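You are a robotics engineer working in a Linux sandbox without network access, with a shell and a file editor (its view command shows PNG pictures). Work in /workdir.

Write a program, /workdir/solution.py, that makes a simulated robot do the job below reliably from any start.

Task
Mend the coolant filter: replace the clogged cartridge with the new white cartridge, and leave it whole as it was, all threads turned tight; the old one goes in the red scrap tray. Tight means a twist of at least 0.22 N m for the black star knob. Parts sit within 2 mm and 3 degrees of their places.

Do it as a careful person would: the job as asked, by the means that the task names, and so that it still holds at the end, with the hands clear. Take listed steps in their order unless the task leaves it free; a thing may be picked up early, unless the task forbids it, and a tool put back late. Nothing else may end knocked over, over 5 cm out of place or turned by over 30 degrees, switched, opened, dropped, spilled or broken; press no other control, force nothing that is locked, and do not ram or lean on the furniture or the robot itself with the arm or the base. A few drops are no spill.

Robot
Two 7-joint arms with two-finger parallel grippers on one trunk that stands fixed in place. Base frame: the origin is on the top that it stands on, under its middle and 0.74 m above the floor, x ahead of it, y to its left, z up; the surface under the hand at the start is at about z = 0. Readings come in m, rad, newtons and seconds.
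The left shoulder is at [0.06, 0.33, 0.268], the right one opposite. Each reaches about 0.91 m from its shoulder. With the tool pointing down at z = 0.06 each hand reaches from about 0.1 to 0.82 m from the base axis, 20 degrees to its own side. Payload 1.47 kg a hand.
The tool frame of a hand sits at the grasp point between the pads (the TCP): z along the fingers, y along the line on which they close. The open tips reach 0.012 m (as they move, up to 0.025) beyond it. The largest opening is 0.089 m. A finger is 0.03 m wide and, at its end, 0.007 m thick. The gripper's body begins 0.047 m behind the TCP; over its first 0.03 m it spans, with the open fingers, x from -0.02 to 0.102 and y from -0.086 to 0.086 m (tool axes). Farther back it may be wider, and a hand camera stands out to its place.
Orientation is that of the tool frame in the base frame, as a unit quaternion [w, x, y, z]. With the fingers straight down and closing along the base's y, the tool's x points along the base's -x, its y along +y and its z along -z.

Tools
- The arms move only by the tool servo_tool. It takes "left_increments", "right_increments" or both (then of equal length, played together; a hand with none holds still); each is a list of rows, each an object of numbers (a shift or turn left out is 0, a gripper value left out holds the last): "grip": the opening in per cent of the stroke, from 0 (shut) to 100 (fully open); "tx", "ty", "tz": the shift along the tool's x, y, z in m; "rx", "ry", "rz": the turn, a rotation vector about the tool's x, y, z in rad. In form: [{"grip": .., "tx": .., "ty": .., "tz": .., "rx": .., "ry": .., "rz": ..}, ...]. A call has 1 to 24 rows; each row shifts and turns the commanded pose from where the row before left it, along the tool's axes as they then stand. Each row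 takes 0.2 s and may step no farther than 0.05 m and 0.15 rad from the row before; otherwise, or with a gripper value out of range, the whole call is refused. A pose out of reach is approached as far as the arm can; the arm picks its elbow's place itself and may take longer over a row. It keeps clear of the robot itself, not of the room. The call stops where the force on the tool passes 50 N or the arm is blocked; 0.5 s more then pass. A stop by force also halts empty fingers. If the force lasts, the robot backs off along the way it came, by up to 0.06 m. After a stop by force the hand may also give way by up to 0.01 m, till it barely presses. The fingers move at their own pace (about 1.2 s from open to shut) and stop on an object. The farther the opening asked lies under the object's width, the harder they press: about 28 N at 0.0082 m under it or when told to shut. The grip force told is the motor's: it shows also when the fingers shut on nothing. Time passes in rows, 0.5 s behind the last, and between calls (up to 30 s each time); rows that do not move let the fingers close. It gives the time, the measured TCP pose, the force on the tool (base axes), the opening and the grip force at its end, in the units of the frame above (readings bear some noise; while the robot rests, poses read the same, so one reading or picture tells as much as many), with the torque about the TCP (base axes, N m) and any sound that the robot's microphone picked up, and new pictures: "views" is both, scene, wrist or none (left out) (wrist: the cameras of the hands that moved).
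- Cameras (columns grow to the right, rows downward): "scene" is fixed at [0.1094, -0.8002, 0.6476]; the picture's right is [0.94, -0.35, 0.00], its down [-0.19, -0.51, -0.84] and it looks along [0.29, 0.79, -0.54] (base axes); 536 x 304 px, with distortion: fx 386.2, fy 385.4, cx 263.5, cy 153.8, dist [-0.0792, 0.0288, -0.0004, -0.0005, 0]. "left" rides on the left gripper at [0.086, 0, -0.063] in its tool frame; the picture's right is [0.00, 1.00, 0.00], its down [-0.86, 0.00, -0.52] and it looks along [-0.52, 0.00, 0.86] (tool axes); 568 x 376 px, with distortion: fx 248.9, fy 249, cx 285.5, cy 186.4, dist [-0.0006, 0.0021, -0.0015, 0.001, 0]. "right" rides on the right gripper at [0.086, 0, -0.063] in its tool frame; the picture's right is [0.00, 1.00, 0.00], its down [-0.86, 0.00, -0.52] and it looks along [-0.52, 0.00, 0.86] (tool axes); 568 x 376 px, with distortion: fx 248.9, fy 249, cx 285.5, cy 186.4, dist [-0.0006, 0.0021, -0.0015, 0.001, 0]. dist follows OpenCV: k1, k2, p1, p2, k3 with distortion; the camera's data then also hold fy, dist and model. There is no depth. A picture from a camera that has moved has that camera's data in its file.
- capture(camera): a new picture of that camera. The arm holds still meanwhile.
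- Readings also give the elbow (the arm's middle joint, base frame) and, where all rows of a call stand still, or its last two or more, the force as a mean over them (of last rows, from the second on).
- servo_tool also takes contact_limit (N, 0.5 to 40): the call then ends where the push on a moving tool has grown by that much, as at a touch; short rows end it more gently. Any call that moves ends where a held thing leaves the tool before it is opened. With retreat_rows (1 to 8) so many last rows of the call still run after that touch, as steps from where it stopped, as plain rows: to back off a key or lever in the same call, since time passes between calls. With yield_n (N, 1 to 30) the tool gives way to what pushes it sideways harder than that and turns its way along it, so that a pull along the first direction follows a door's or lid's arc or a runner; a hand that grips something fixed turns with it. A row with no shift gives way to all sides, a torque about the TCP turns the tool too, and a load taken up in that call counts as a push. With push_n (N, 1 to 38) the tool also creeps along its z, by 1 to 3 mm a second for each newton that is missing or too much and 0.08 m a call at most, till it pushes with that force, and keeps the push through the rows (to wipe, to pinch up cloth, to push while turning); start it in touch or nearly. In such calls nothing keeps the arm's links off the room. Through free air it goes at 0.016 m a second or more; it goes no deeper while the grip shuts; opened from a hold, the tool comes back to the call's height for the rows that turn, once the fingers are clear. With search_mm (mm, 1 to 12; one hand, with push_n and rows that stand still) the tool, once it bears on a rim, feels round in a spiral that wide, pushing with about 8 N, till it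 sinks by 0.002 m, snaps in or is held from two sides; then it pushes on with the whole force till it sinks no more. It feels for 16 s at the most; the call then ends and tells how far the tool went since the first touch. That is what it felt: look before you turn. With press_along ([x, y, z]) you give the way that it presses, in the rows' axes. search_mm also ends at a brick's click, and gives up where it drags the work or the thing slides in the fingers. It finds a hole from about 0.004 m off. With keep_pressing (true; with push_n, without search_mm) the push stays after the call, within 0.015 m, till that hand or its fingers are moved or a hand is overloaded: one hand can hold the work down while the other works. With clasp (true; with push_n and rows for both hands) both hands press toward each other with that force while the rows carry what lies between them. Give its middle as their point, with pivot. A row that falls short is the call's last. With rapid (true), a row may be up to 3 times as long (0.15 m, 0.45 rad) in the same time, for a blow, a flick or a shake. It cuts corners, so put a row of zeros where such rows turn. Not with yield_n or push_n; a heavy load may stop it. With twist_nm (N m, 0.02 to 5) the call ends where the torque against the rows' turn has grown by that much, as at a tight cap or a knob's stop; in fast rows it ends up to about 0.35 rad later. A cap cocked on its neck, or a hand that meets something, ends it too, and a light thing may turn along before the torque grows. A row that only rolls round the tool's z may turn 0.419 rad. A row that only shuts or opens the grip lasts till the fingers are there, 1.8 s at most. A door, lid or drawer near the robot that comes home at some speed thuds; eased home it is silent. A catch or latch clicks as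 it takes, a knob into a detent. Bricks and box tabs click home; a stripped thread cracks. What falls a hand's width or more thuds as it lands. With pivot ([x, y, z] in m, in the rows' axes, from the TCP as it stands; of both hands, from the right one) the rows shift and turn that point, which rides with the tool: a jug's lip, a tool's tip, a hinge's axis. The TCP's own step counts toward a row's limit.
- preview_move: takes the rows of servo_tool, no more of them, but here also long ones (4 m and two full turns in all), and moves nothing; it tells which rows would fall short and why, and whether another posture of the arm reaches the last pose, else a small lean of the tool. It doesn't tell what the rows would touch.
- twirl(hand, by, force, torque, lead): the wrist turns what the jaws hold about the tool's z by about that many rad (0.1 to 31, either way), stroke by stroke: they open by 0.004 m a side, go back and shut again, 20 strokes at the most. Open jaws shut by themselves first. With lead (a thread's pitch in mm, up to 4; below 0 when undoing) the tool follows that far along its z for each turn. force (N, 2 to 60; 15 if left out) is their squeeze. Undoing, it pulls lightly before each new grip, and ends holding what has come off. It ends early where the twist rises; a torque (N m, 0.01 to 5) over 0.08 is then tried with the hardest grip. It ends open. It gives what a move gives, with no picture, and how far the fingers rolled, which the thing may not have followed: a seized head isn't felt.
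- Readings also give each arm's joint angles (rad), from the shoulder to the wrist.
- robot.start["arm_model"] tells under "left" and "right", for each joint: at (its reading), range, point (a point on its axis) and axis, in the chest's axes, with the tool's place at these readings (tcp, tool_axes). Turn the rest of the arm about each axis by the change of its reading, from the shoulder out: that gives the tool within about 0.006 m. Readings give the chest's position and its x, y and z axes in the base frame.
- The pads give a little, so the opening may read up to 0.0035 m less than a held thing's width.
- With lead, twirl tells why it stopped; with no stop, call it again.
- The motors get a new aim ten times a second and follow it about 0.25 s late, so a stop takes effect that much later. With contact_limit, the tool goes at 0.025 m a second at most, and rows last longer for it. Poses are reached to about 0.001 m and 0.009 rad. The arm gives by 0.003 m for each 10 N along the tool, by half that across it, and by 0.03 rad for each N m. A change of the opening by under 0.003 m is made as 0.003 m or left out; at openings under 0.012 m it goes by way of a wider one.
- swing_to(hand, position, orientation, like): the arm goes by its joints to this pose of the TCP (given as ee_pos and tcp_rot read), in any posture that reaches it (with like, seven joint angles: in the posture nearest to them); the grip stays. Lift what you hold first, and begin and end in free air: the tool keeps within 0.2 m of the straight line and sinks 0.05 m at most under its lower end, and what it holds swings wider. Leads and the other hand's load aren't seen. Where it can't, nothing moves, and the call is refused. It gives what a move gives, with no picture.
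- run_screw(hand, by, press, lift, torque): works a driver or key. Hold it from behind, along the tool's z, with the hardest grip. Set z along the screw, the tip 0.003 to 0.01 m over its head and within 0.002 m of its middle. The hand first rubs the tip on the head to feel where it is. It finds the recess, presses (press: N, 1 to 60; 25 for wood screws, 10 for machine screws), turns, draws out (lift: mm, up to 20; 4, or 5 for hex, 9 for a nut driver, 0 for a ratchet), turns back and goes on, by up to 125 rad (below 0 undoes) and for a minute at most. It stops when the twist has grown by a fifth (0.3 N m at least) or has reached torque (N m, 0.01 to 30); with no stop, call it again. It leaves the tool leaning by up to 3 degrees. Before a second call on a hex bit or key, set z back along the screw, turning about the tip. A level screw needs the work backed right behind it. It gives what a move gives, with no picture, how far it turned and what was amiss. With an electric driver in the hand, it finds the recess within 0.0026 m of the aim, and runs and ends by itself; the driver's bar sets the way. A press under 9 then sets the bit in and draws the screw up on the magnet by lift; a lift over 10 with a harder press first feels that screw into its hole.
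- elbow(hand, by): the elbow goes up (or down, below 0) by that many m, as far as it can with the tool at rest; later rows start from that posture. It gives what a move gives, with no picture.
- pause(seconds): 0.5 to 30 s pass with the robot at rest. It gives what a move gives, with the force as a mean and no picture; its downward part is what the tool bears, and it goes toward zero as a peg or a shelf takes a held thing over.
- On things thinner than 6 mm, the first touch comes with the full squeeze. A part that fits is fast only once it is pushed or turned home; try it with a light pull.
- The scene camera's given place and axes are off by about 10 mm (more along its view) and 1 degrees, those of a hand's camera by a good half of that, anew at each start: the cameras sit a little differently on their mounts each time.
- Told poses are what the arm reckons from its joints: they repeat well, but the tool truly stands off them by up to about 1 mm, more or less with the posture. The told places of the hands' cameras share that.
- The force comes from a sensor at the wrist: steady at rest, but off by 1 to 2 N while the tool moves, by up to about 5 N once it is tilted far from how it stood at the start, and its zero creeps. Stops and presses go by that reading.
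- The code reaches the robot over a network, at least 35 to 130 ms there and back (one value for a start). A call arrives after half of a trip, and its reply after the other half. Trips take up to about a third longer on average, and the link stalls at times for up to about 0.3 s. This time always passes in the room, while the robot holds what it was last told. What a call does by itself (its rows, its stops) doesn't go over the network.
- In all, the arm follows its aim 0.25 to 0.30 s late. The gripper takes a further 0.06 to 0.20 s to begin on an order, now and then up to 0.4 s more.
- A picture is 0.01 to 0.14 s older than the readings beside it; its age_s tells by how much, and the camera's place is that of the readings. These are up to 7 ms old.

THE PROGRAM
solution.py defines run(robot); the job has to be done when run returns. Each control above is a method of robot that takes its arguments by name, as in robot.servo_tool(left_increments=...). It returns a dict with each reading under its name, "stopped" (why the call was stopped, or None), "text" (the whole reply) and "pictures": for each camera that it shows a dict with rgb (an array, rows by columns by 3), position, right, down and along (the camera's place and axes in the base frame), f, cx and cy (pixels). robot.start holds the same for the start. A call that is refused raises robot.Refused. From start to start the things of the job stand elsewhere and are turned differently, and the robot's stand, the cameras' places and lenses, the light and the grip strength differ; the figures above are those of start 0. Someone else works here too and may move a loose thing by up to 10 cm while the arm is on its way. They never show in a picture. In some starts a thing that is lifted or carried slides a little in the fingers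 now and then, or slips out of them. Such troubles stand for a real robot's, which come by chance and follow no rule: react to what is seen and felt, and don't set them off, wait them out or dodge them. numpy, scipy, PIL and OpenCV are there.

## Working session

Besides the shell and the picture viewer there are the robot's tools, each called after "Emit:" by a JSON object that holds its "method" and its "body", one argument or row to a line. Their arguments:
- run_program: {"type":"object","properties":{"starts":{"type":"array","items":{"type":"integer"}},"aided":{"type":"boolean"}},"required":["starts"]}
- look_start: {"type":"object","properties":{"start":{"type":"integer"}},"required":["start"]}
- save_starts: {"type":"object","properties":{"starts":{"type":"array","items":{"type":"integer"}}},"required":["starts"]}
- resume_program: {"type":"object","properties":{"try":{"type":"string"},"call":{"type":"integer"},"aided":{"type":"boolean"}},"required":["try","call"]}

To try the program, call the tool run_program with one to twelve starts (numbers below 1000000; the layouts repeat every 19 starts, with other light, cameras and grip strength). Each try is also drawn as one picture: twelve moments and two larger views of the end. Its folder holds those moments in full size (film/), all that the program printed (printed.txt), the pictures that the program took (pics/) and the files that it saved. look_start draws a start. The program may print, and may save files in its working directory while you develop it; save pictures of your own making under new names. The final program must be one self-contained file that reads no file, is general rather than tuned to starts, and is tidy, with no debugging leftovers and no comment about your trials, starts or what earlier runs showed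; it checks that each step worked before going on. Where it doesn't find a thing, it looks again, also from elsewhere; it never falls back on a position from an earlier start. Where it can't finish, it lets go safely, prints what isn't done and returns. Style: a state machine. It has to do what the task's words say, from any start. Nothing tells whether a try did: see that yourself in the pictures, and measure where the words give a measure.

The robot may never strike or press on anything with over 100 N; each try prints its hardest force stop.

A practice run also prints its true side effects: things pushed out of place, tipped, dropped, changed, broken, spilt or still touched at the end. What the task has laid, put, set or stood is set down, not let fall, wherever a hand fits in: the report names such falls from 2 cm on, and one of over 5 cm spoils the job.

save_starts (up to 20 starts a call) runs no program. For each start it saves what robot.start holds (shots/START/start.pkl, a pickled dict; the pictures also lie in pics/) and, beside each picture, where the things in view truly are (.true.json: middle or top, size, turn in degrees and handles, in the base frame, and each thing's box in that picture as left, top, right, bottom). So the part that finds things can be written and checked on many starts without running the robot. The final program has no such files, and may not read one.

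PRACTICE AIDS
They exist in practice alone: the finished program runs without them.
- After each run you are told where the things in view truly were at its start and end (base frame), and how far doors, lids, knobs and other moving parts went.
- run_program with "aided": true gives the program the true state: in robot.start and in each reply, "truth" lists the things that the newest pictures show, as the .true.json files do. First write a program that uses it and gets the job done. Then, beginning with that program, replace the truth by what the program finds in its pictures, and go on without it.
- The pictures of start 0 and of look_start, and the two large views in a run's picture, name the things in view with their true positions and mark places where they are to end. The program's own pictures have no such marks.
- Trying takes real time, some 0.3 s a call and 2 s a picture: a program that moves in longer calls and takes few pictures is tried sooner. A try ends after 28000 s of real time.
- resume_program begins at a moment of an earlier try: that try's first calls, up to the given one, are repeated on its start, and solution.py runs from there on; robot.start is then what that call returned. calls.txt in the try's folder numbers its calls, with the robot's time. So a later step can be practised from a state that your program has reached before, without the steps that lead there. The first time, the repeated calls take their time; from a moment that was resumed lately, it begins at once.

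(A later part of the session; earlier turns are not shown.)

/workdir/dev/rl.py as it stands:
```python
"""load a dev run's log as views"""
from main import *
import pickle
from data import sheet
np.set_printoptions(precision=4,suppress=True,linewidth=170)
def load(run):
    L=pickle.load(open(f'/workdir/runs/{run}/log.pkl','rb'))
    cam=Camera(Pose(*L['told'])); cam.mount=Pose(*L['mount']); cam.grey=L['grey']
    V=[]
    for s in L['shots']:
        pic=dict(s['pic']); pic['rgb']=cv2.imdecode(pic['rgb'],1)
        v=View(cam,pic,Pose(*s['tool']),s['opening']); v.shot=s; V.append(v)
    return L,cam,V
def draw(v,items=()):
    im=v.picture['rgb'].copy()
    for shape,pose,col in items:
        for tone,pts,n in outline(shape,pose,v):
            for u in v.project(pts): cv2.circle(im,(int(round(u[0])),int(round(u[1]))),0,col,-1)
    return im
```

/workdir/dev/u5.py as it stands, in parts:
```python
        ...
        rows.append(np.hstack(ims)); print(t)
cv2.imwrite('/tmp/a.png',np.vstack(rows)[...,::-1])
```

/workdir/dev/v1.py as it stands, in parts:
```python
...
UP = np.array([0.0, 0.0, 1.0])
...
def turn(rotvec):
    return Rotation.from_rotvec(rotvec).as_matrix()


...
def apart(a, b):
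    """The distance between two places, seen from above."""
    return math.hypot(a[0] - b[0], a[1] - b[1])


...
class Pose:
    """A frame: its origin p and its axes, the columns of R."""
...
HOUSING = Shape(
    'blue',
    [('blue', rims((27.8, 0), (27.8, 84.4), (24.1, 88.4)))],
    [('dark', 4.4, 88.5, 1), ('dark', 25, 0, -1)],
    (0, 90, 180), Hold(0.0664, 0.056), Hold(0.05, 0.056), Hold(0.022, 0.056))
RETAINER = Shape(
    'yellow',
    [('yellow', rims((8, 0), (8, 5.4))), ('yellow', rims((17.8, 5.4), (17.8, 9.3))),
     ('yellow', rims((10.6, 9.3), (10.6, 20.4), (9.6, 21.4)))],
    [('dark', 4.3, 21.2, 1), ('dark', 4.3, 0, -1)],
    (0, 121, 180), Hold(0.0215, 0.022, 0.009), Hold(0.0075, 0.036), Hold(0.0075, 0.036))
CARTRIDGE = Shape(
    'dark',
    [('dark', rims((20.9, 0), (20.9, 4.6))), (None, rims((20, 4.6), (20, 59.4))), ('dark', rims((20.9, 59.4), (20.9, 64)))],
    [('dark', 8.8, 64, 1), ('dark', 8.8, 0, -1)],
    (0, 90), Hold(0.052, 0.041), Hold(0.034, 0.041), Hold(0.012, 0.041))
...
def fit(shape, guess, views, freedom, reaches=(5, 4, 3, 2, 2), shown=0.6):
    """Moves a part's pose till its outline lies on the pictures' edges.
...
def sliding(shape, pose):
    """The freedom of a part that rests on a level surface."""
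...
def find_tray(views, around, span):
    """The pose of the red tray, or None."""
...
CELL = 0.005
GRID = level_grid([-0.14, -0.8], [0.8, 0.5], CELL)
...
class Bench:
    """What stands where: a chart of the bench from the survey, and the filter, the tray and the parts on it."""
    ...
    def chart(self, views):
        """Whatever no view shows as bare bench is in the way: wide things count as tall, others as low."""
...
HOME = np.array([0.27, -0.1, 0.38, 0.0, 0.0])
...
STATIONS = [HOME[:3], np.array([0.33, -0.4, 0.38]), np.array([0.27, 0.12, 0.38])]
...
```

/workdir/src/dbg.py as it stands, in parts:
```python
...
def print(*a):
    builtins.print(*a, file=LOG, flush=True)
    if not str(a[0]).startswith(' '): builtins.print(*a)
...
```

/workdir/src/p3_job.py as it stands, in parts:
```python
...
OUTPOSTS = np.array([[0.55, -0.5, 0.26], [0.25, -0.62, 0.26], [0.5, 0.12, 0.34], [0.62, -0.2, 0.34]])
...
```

View /workdir/runs/022_start65/film.png

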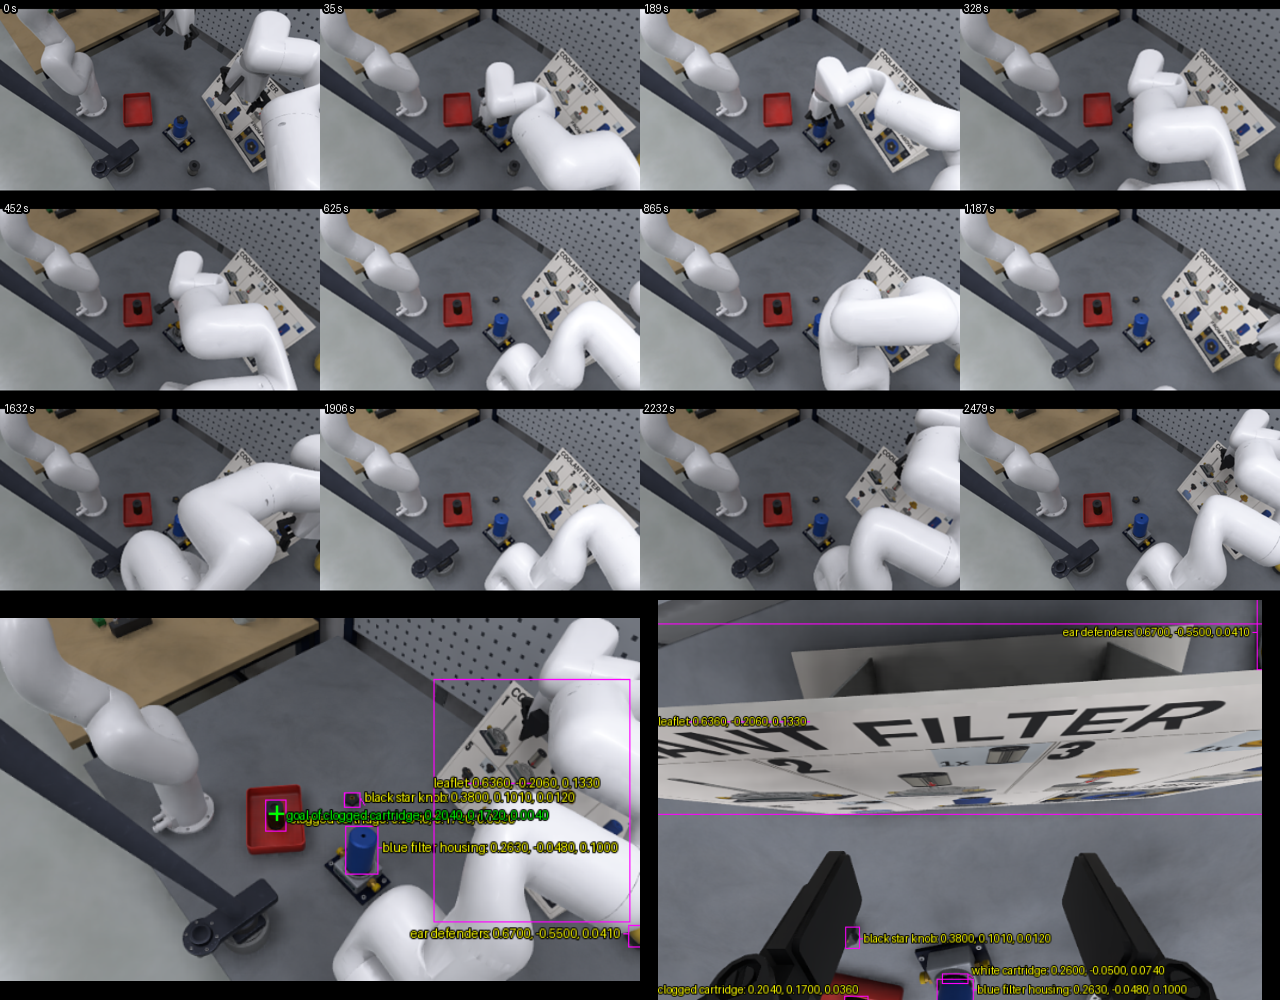

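```bash
cd /workdir/runs; f(){ echo "=== $1"; awk "/$2/{n++} n>=$3" $1/full.txt | grep -v -E "travel load|^ recover|^ locate|^ search|no reach|^ lift|ranked 0.[0-5]|on_rod" | sed -E 's/ cpu +[0-9.]+//; s/ j \[.*//; s/ err \[[^]]*\]//' | cut -c1-120 | uniq | head -$4; }; f 022_start61 "DROP housing" 1 30; f 022_start62 "DROP new" 1 24; f 022_start64 "DROP ret" 1 20;  f 022_start67 "DROP ret" 1 22
```

```text
=== 022_start61
=== 022_start62
  DROP new cartridge insert [ 0.232 -0.155  0.24  -0.393  0.   ]
 insert      new cartridge     t   826 [ 0.212 -0.15   0.24  -0.311 -0.004] w 0.0
new cartridge: it slipped out of the fingers
      hover [ 0.211 -0.15   0.108 -0.628  0.   ] room 44
new cartridge: it is not where it was expected
    ranked 1.90 [ 0.302 -0.154  0.021] tilt 90.3 true tilt 90
      travel TIGHT [72, 36, -23] z [24, 24, 24, 24, 24, 24, 24, 24, 24, 24, 24, 24, 24, 24, 24, 24, 24, 24, 24, 24, 24, 
      hover [ 0.296 -0.153  0.034 -0.042 -0.26 ] room -23
    spot #62 [ 0.332 -0.209  0.019] tilt 90.6 true tilt 90 share 0.74
      travel TIGHT [-11, 23, 15] z [11, 14, 17, 19, 22, 25, 28, 30, 30, 30, 30, 30, 30, 30, 30, 30, 30, 30, 30, 30, 30, 
      hover [ 0.329 -0.216  0.028 -2.013  0.8  ] room 15
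    spot #63 NONE true [0.301, -0.153, 0.021] tilt 90 
new cartridge: it is not where it was expected
    ranked 0.95 [ 0.361 -0.157  0.021] tilt 90.8 true tilt 90
    ranked 1.82 [ 0.302 -0.155  0.021] tilt 89.6 true tilt 90
      travel TIGHT [87, 87, -18] z [38, 38, 38, 38, 38, 38, 38, 38, 38, 38, 38, 38, 35, 32, 29, 26, 23, 20, 17, 14, 11, 
      hover [ 0.3   -0.154  0.035 -3.199  0.26 ] room -18
    spot #71 NONE true [0.301, -0.153, 0.021] tilt 90 
new cartridge: it is not where it was expected
    ranked 0.81 [ 0.301 -0.154  0.021] tilt 89.4 true tilt 90
    ranked 1.67 [ 0.301 -0.155  0.021] tilt 89.7 true tilt 90
      travel TIGHT [88, 84, -13] z [38, 38, 38, 38, 38, 38, 38, 38, 38, 38, 38, 38, 38, 38, 38, 38, 38, 38, 38, 38, 38, 
      hover [ 0.303 -0.155  0.035 -0.071  0.   ] room -20
    spot #79 [ 0.301 -0.154  0.021] tilt 90.4 true tilt 90 share 0.80
=== 022_start64
  DROP retainer set_down [ 0.43  -0.398  0.333 -1.228  0.001]
 set_down    retainer          t   322 [ 0.433 -0.444  0.328 -1.34   0.003] w 0.0
retainer: it slipped out of the fingers
    ranked 0.98 [ 0.475 -0.387  0.011] tilt 0.0 true tilt 0
    ranked 0.98 [ 0.475 -0.387  0.011] tilt 0.0 true tilt 0 UNSEEN
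    ranked 0.98 [ 0.475 -0.387  0.011] tilt 0.0 true tilt 0
    ranked 0.98 [ 0.475 -0.387  0.011] tilt 0.0 true tilt 0 UNSEEN
    ranked 0.98 [ 0.475 -0.387  0.011] tilt 0.0 true tilt 0
    ranked 0.98 [ 0.475 -0.387  0.011] tilt 0.0 true tilt 0 UNSEEN
    ranked 0.98 [ 0.475 -0.387  0.011] tilt 0.0 true tilt 0
      hover [ 0.475 -0.387  0.036 -1.257  0.   ] room -4
    spot #40 NONE true [0.49, -0.4, 0.011] tilt 0 
retainer: it is not where it was expected
    ranked 1.08 [ 0.489 -0.4    0.011] tilt 0.0 true tilt 0
    ranked 1.08 [ 0.489 -0.4    0.011] tilt 0.0 true tilt 0 UNSEEN
    ranked 1.09 [ 0.489 -0.4    0.011] tilt 0.0 true tilt 0
    ranked 1.09 [ 0.489 -0.4    0.011] tilt 0.0 true tilt 0 UNSEEN
    ranked 1.18 [ 0.492 -0.401  0.014] tilt 120.4 true tilt 0
    ranked 1.18 [ 0.492 -0.401  0.014] tilt 120.4 true tilt 0 UNSEEN
    ranked 1.18 [ 0.492 -0.401  0.014] tilt 120.4 true tilt 0
=== 022_start67
  DROP retainer insert [ 0.175 -0.148  0.21  -0.055  0.   ]
 insert      retainer          t   523 [ 0.16  -0.151  0.208  0.006  0.   ] w 0.0
retainer: it slipped out of the fingers
      hover [ 0.16  -0.15   0.137 -1.257  0.   ] room 69
retainer: it is not where it was expected
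    ranked 1.33 [ 0.322 -0.002  0.014] tilt 121.1 true tilt 122
      travel TIGHT [83, 15, -11] z [27, 29, 32, 32, 32, 32, 32, 32, 32, 32, 32, 32, 32, 32, 32, 32, 32, 32, 32, 32, 32, 
      hover [ 0.319  0.004  0.03  -1.029 -0.26 ] room -11
    spot #41 [ 0.322 -0.001  0.015] tilt 123.3 true tilt 122 share 0.98
      travel TIGHT [-11] z [8]
      hover [ 0.318  0.005  0.03  -1.006 -0.26 ] room -11
 grasp       retainer          t   585 [ 0.318  0.005  0.047 -1.007 -0.261] w 0.0611
retainer: the fingers met something on the way down
    ranked 1.57 [ 0.321 -0.002  0.014] tilt 121.7 true tilt 122
      travel TIGHT [16, 15, -11] z [32, 32, 32, 32, 32, 32, 32, 32, 32, 32, 32, 32, 32, 32, 32, 32, 32, 32, 32, 32, 32, 
      hover [ 0.317  0.006  0.03  -1.032 -0.5  ] room -11
    spot #45 [ 0.321 -0.001  0.015] tilt 123.1 true tilt 122 share 0.99
      travel TIGHT [-11] z [8]
      hover [ 0.317  0.007  0.031 -1.01  -0.5  ] room -11
 grasp       retainer          t   640 [ 0.318  0.007  0.043 -1.013 -0.497] w 0.0615
retainer: the fingers met something on the way down
    ranked 1.41 [ 0.321 -0.002  0.014] tilt 121.7 true tilt 122
```

```bash
cd /workdir/dev; cat > u8.py <<'E'
from u3 import *
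rows=[]
for run in ['022_start61','022_start62','022_start64','022_start65','022_start66']:
    L,cam,V=load(run); ov=[v for v in V if v.shot['state']=='survey']
    lf=next(t for v in ov for t in v.shot['truth'] if t['name']=='leaflet')
    def at(st): return [v for v in V if v.shot['state']=='search' and apart(v.tool.p,st)<.01][:3]
    ims=[]
    for extra in ([],at(STATIONS[1]),at(STATIONS[1])+at(STATIONS[2]),at(STATIONS[1])+at(STATIONS[2])+at(OUTPOSTS[0])+at(OUTPOSTS[1])):
        b=Bench([]); b.rod=L['rod']; b.tray=find_tray(ov,HOME,.5); b.chart(ov+extra)
        im=np.full(GRID.shape,230,np.uint8); im[b.to_covered<=0]=(170,170,170); im[b.to_low<=0]=(90,160,90); im[b.to_tall<0]=(200,90,90)
        R=turn(UP*math.radians(lf['yaw'])); c=np.array([[x,y,0] for x,y in((-.21,-.0965),(.21,-.0965),(.21,.0965),(-.21,.0965))])@R.T+lf['centre']
        cv2.polylines(im,[((c[:,:2]-GRID[0,0,:2])/CELL)[:,::-1].round().astype(np.int32)],True,(0,0,255))
        im=np.ascontiguousarray(im[::-1,::-1]); cv2.putText(im,str(len(extra)),(3,180),0,.5,(0,0,0)); ims.append(np.pad(im,((2,2),(2,2),(0,0))))
    rows.append(np.hstack(ims))
cv2.imwrite('/tmp/a.png',np.vstack(rows)[...,::-1])
E
python u8.py
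```

```text
(no output)
```

View /tmp/a.png

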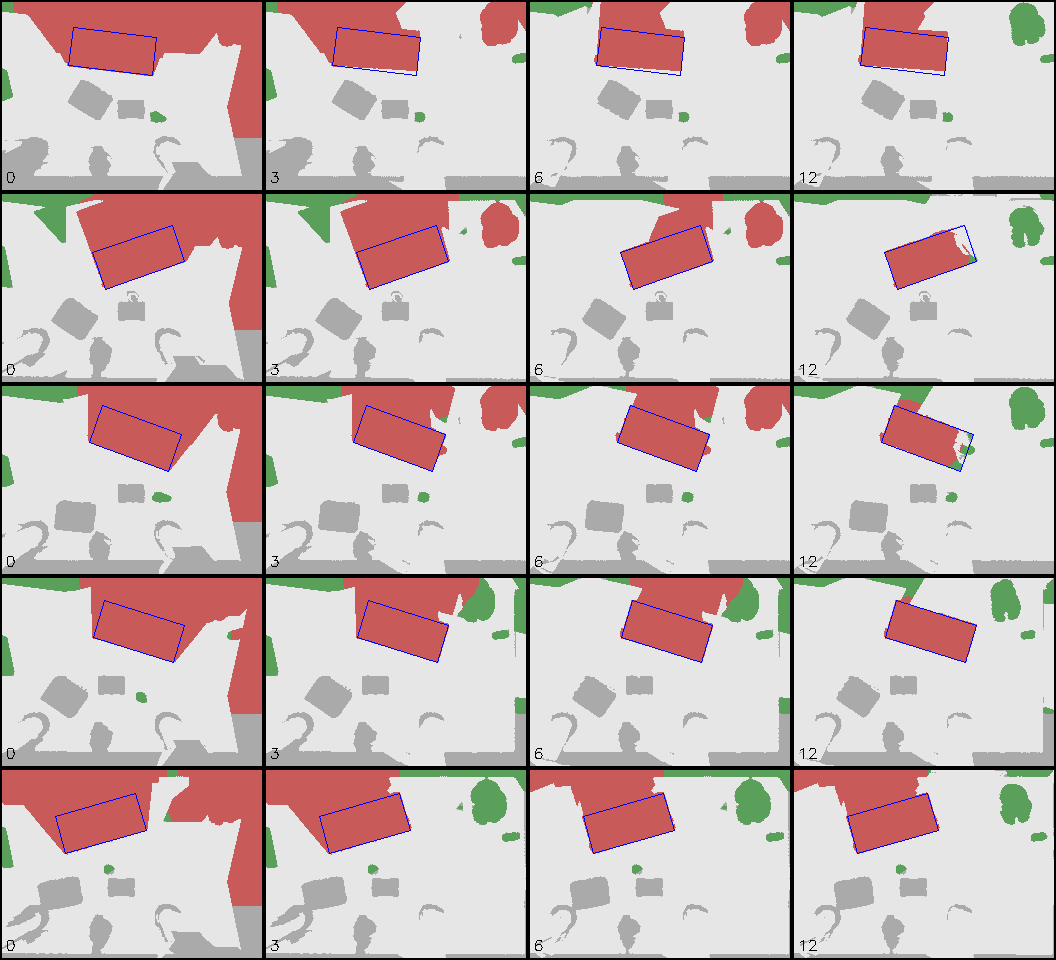

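```bash
cd /workdir/dev; cat > u9.py <<'E'
from u3 import *
ims=[]
for run,ks in (('022_start62',(62,63,71)),('022_start64',(40,)),('022_start67',(41,))):
    L,cam,V=load(run)
    for k in ks:
        v=V[k]; sh=CARTRIDGE if '62' in run else RETAINER; p=Pose(*v.shot['pose']); s,q=fit(sh,p,[v],sliding(sh,p)); print(run,k,s)
        ims.append(cv2.resize(draw(v,[(sh,q,(0,255,0))]),None,fx=.75,fy=.75,interpolation=cv2.INTER_AREA))
L,cam,V=load('022_start61'); k=[i for i,v in enumerate(V) if v.shot['state']=='locate' and v.shot['part']=='housing'][2]; v=V[k]
ims.append(cv2.resize(draw(v,[(HOUSING,Pose(*v.shot['pose']),(0,255,0))]),None,fx=.75,fy=.75,interpolation=cv2.INTER_AREA))
cv2.imwrite('/tmp/a.png',np.vstack([np.hstack(ims[:3]),np.hstack(ims[3:])])[...,::-1])
E
python u9.py; cd ../runs;  awk "/housing: it slipped/{n++} n>=1" 022_start61/full.txt | grep -E "hover|grasp|^hous|set_down" | sed -E 's/ cpu +[0-9.]+//; s/ err \[[^]]*\]//' | cut -c1-140 | uniq | head -24; grep -h -B2 "fell short" 022_start{59,60,61}/full.txt | grep -v "fell short" | cut -c1-160 | head -12
```

```text
022_start62 62 0.4744905343202809
022_start62 63 0.127103009529282
022_start62 71 0.481164060633142
022_start64 40 0.1387444860308204
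022_start67 41 0.9823560574467651
housing: it slipped out of the fingers
housing: the arm fell short
      hover [ 0.346 -0.082  0.037 -2.053 -0.26 ] room -8
      hover [ 0.347 -0.083  0.039 -2.064 -0.26 ] room -10
 grasp       housing           t   464 [ 0.348 -0.082  0.053 -2.069 -0.263] w 0.0819 j [0.5, 0.2, 0.2, 2.3, -0.2, 0.9, -0.2]
housing: the fingers met something on the way down
      hover [ 0.345 -0.086  0.038 -2.063  0.   ] room -9
      hover [ 0.346 -0.085  0.039 -2.064  0.   ] room -10
 grasp       housing           t   509 [ 0.347 -0.085  0.05  -2.062  0.003] w 0.0819 j [0.5, 0.0, 0.2, 2.6, -0.0, 0.5, -0.4]
housing: the fingers met something on the way down
      hover [ 0.344 -0.087  0.037 -2.062  0.26 ] room -9
      hover [ 0.345 -0.088  0.039 -2.063  0.26 ] room -8
 grasp       housing           t   554 [ 0.345 -0.087  0.047 -2.061  0.26 ] w 0.0819 j [0.8, -0.0, -0.1, 2.8, 0.5, 0.2, -0.9]
housing: the fingers met something on the way down
      hover [ 0.347 -0.082  0.036 -2.057 -0.26 ] room -9
      hover [ 0.343 -0.09   0.038 -2.064  0.5  ] room -7
 grasp       housing           t   602 [ 0.344 -0.089  0.043 -2.062  0.504] w 0.0819 j [1.5, 0.0, -0.7, 2.7, 1.9, 0.2, -2.2]
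housing: the fingers met something on the way down
      hover [ 0.346 -0.08   0.037 -2.017 -0.5  ] room -22
      hover [ 0.349 -0.08   0.038 -2.064 -0.5  ] room -26
 grasp       housing           t   826 [ 0.348 -0.08   0.055 -2.058 -0.497] w 0.0819 j [-1.8, -0.4, 2.6, 2.1, 0.1, 1.2, -0.4]
housing: the fingers met something on the way down
      hover [ 0.344 -0.083  0.038 -2.024 -0.26 ] room -6
      hover [ 0.348 -0.082  0.039 -2.065 -0.26 ] room -9
 insert      new cartridge     t   735 cpu  0.3 [ 0.256 -0.051  0.109 -0.305 -0.014] w 0.0407 j [0.8, -0.3, 0.2, 2.7, 0.1, 0.7, -1.9]
 check_seat  new cartridge     t   738 cpu  0.0 [ 0.251 -0.053  0.154 -0.307  0.   ] w 0.0673 j [0.8, -0.3, 0.2, 2.6, 0.1, 0.9, -1.9]
--
 insert      housing           t   942 cpu  0.2 [ 0.26  -0.051  0.119 -0.305  0.009] w 0.056 j [0.8, -0.2, 0.2, 2.6, 0.1, 0.8, -1.9]
 check_seat  housing           t   945 cpu  0.0 [ 0.263 -0.055  0.166 -0.305  0.009] w 0.0815 j [0.8, -0.4, 0.2, 2.6, 0.1, 0.9, -2.0]
--
 insert      housing           t   993 cpu  0.2 [ 0.259 -0.05   0.119 -0.944  0.004] w 0.056 j [0.7, -0.3, 0.2, 2.6, 0.1, 0.8, -1.3]
 check_seat  housing           t   996 cpu  0.0 [ 0.256 -0.053  0.166 -0.935 -0.001] w 0.0815 j [0.7, -0.4, 0.2, 2.6, 0.1, 0.9, -1.3]
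--
    ranked 0.84 [ 0.344 -0.091  0.027] tilt 88.3 err [0.9, 0.2, -0.7] true tilt 90
 search      housing           t   417 cpu  1.0 [ 0.288 -0.158  0.31  -0.473  0.097] w 0.0889 j [-2.5, 0.1, 3.1, 1.9, -3.1, -1.4, 1.0]
--
```

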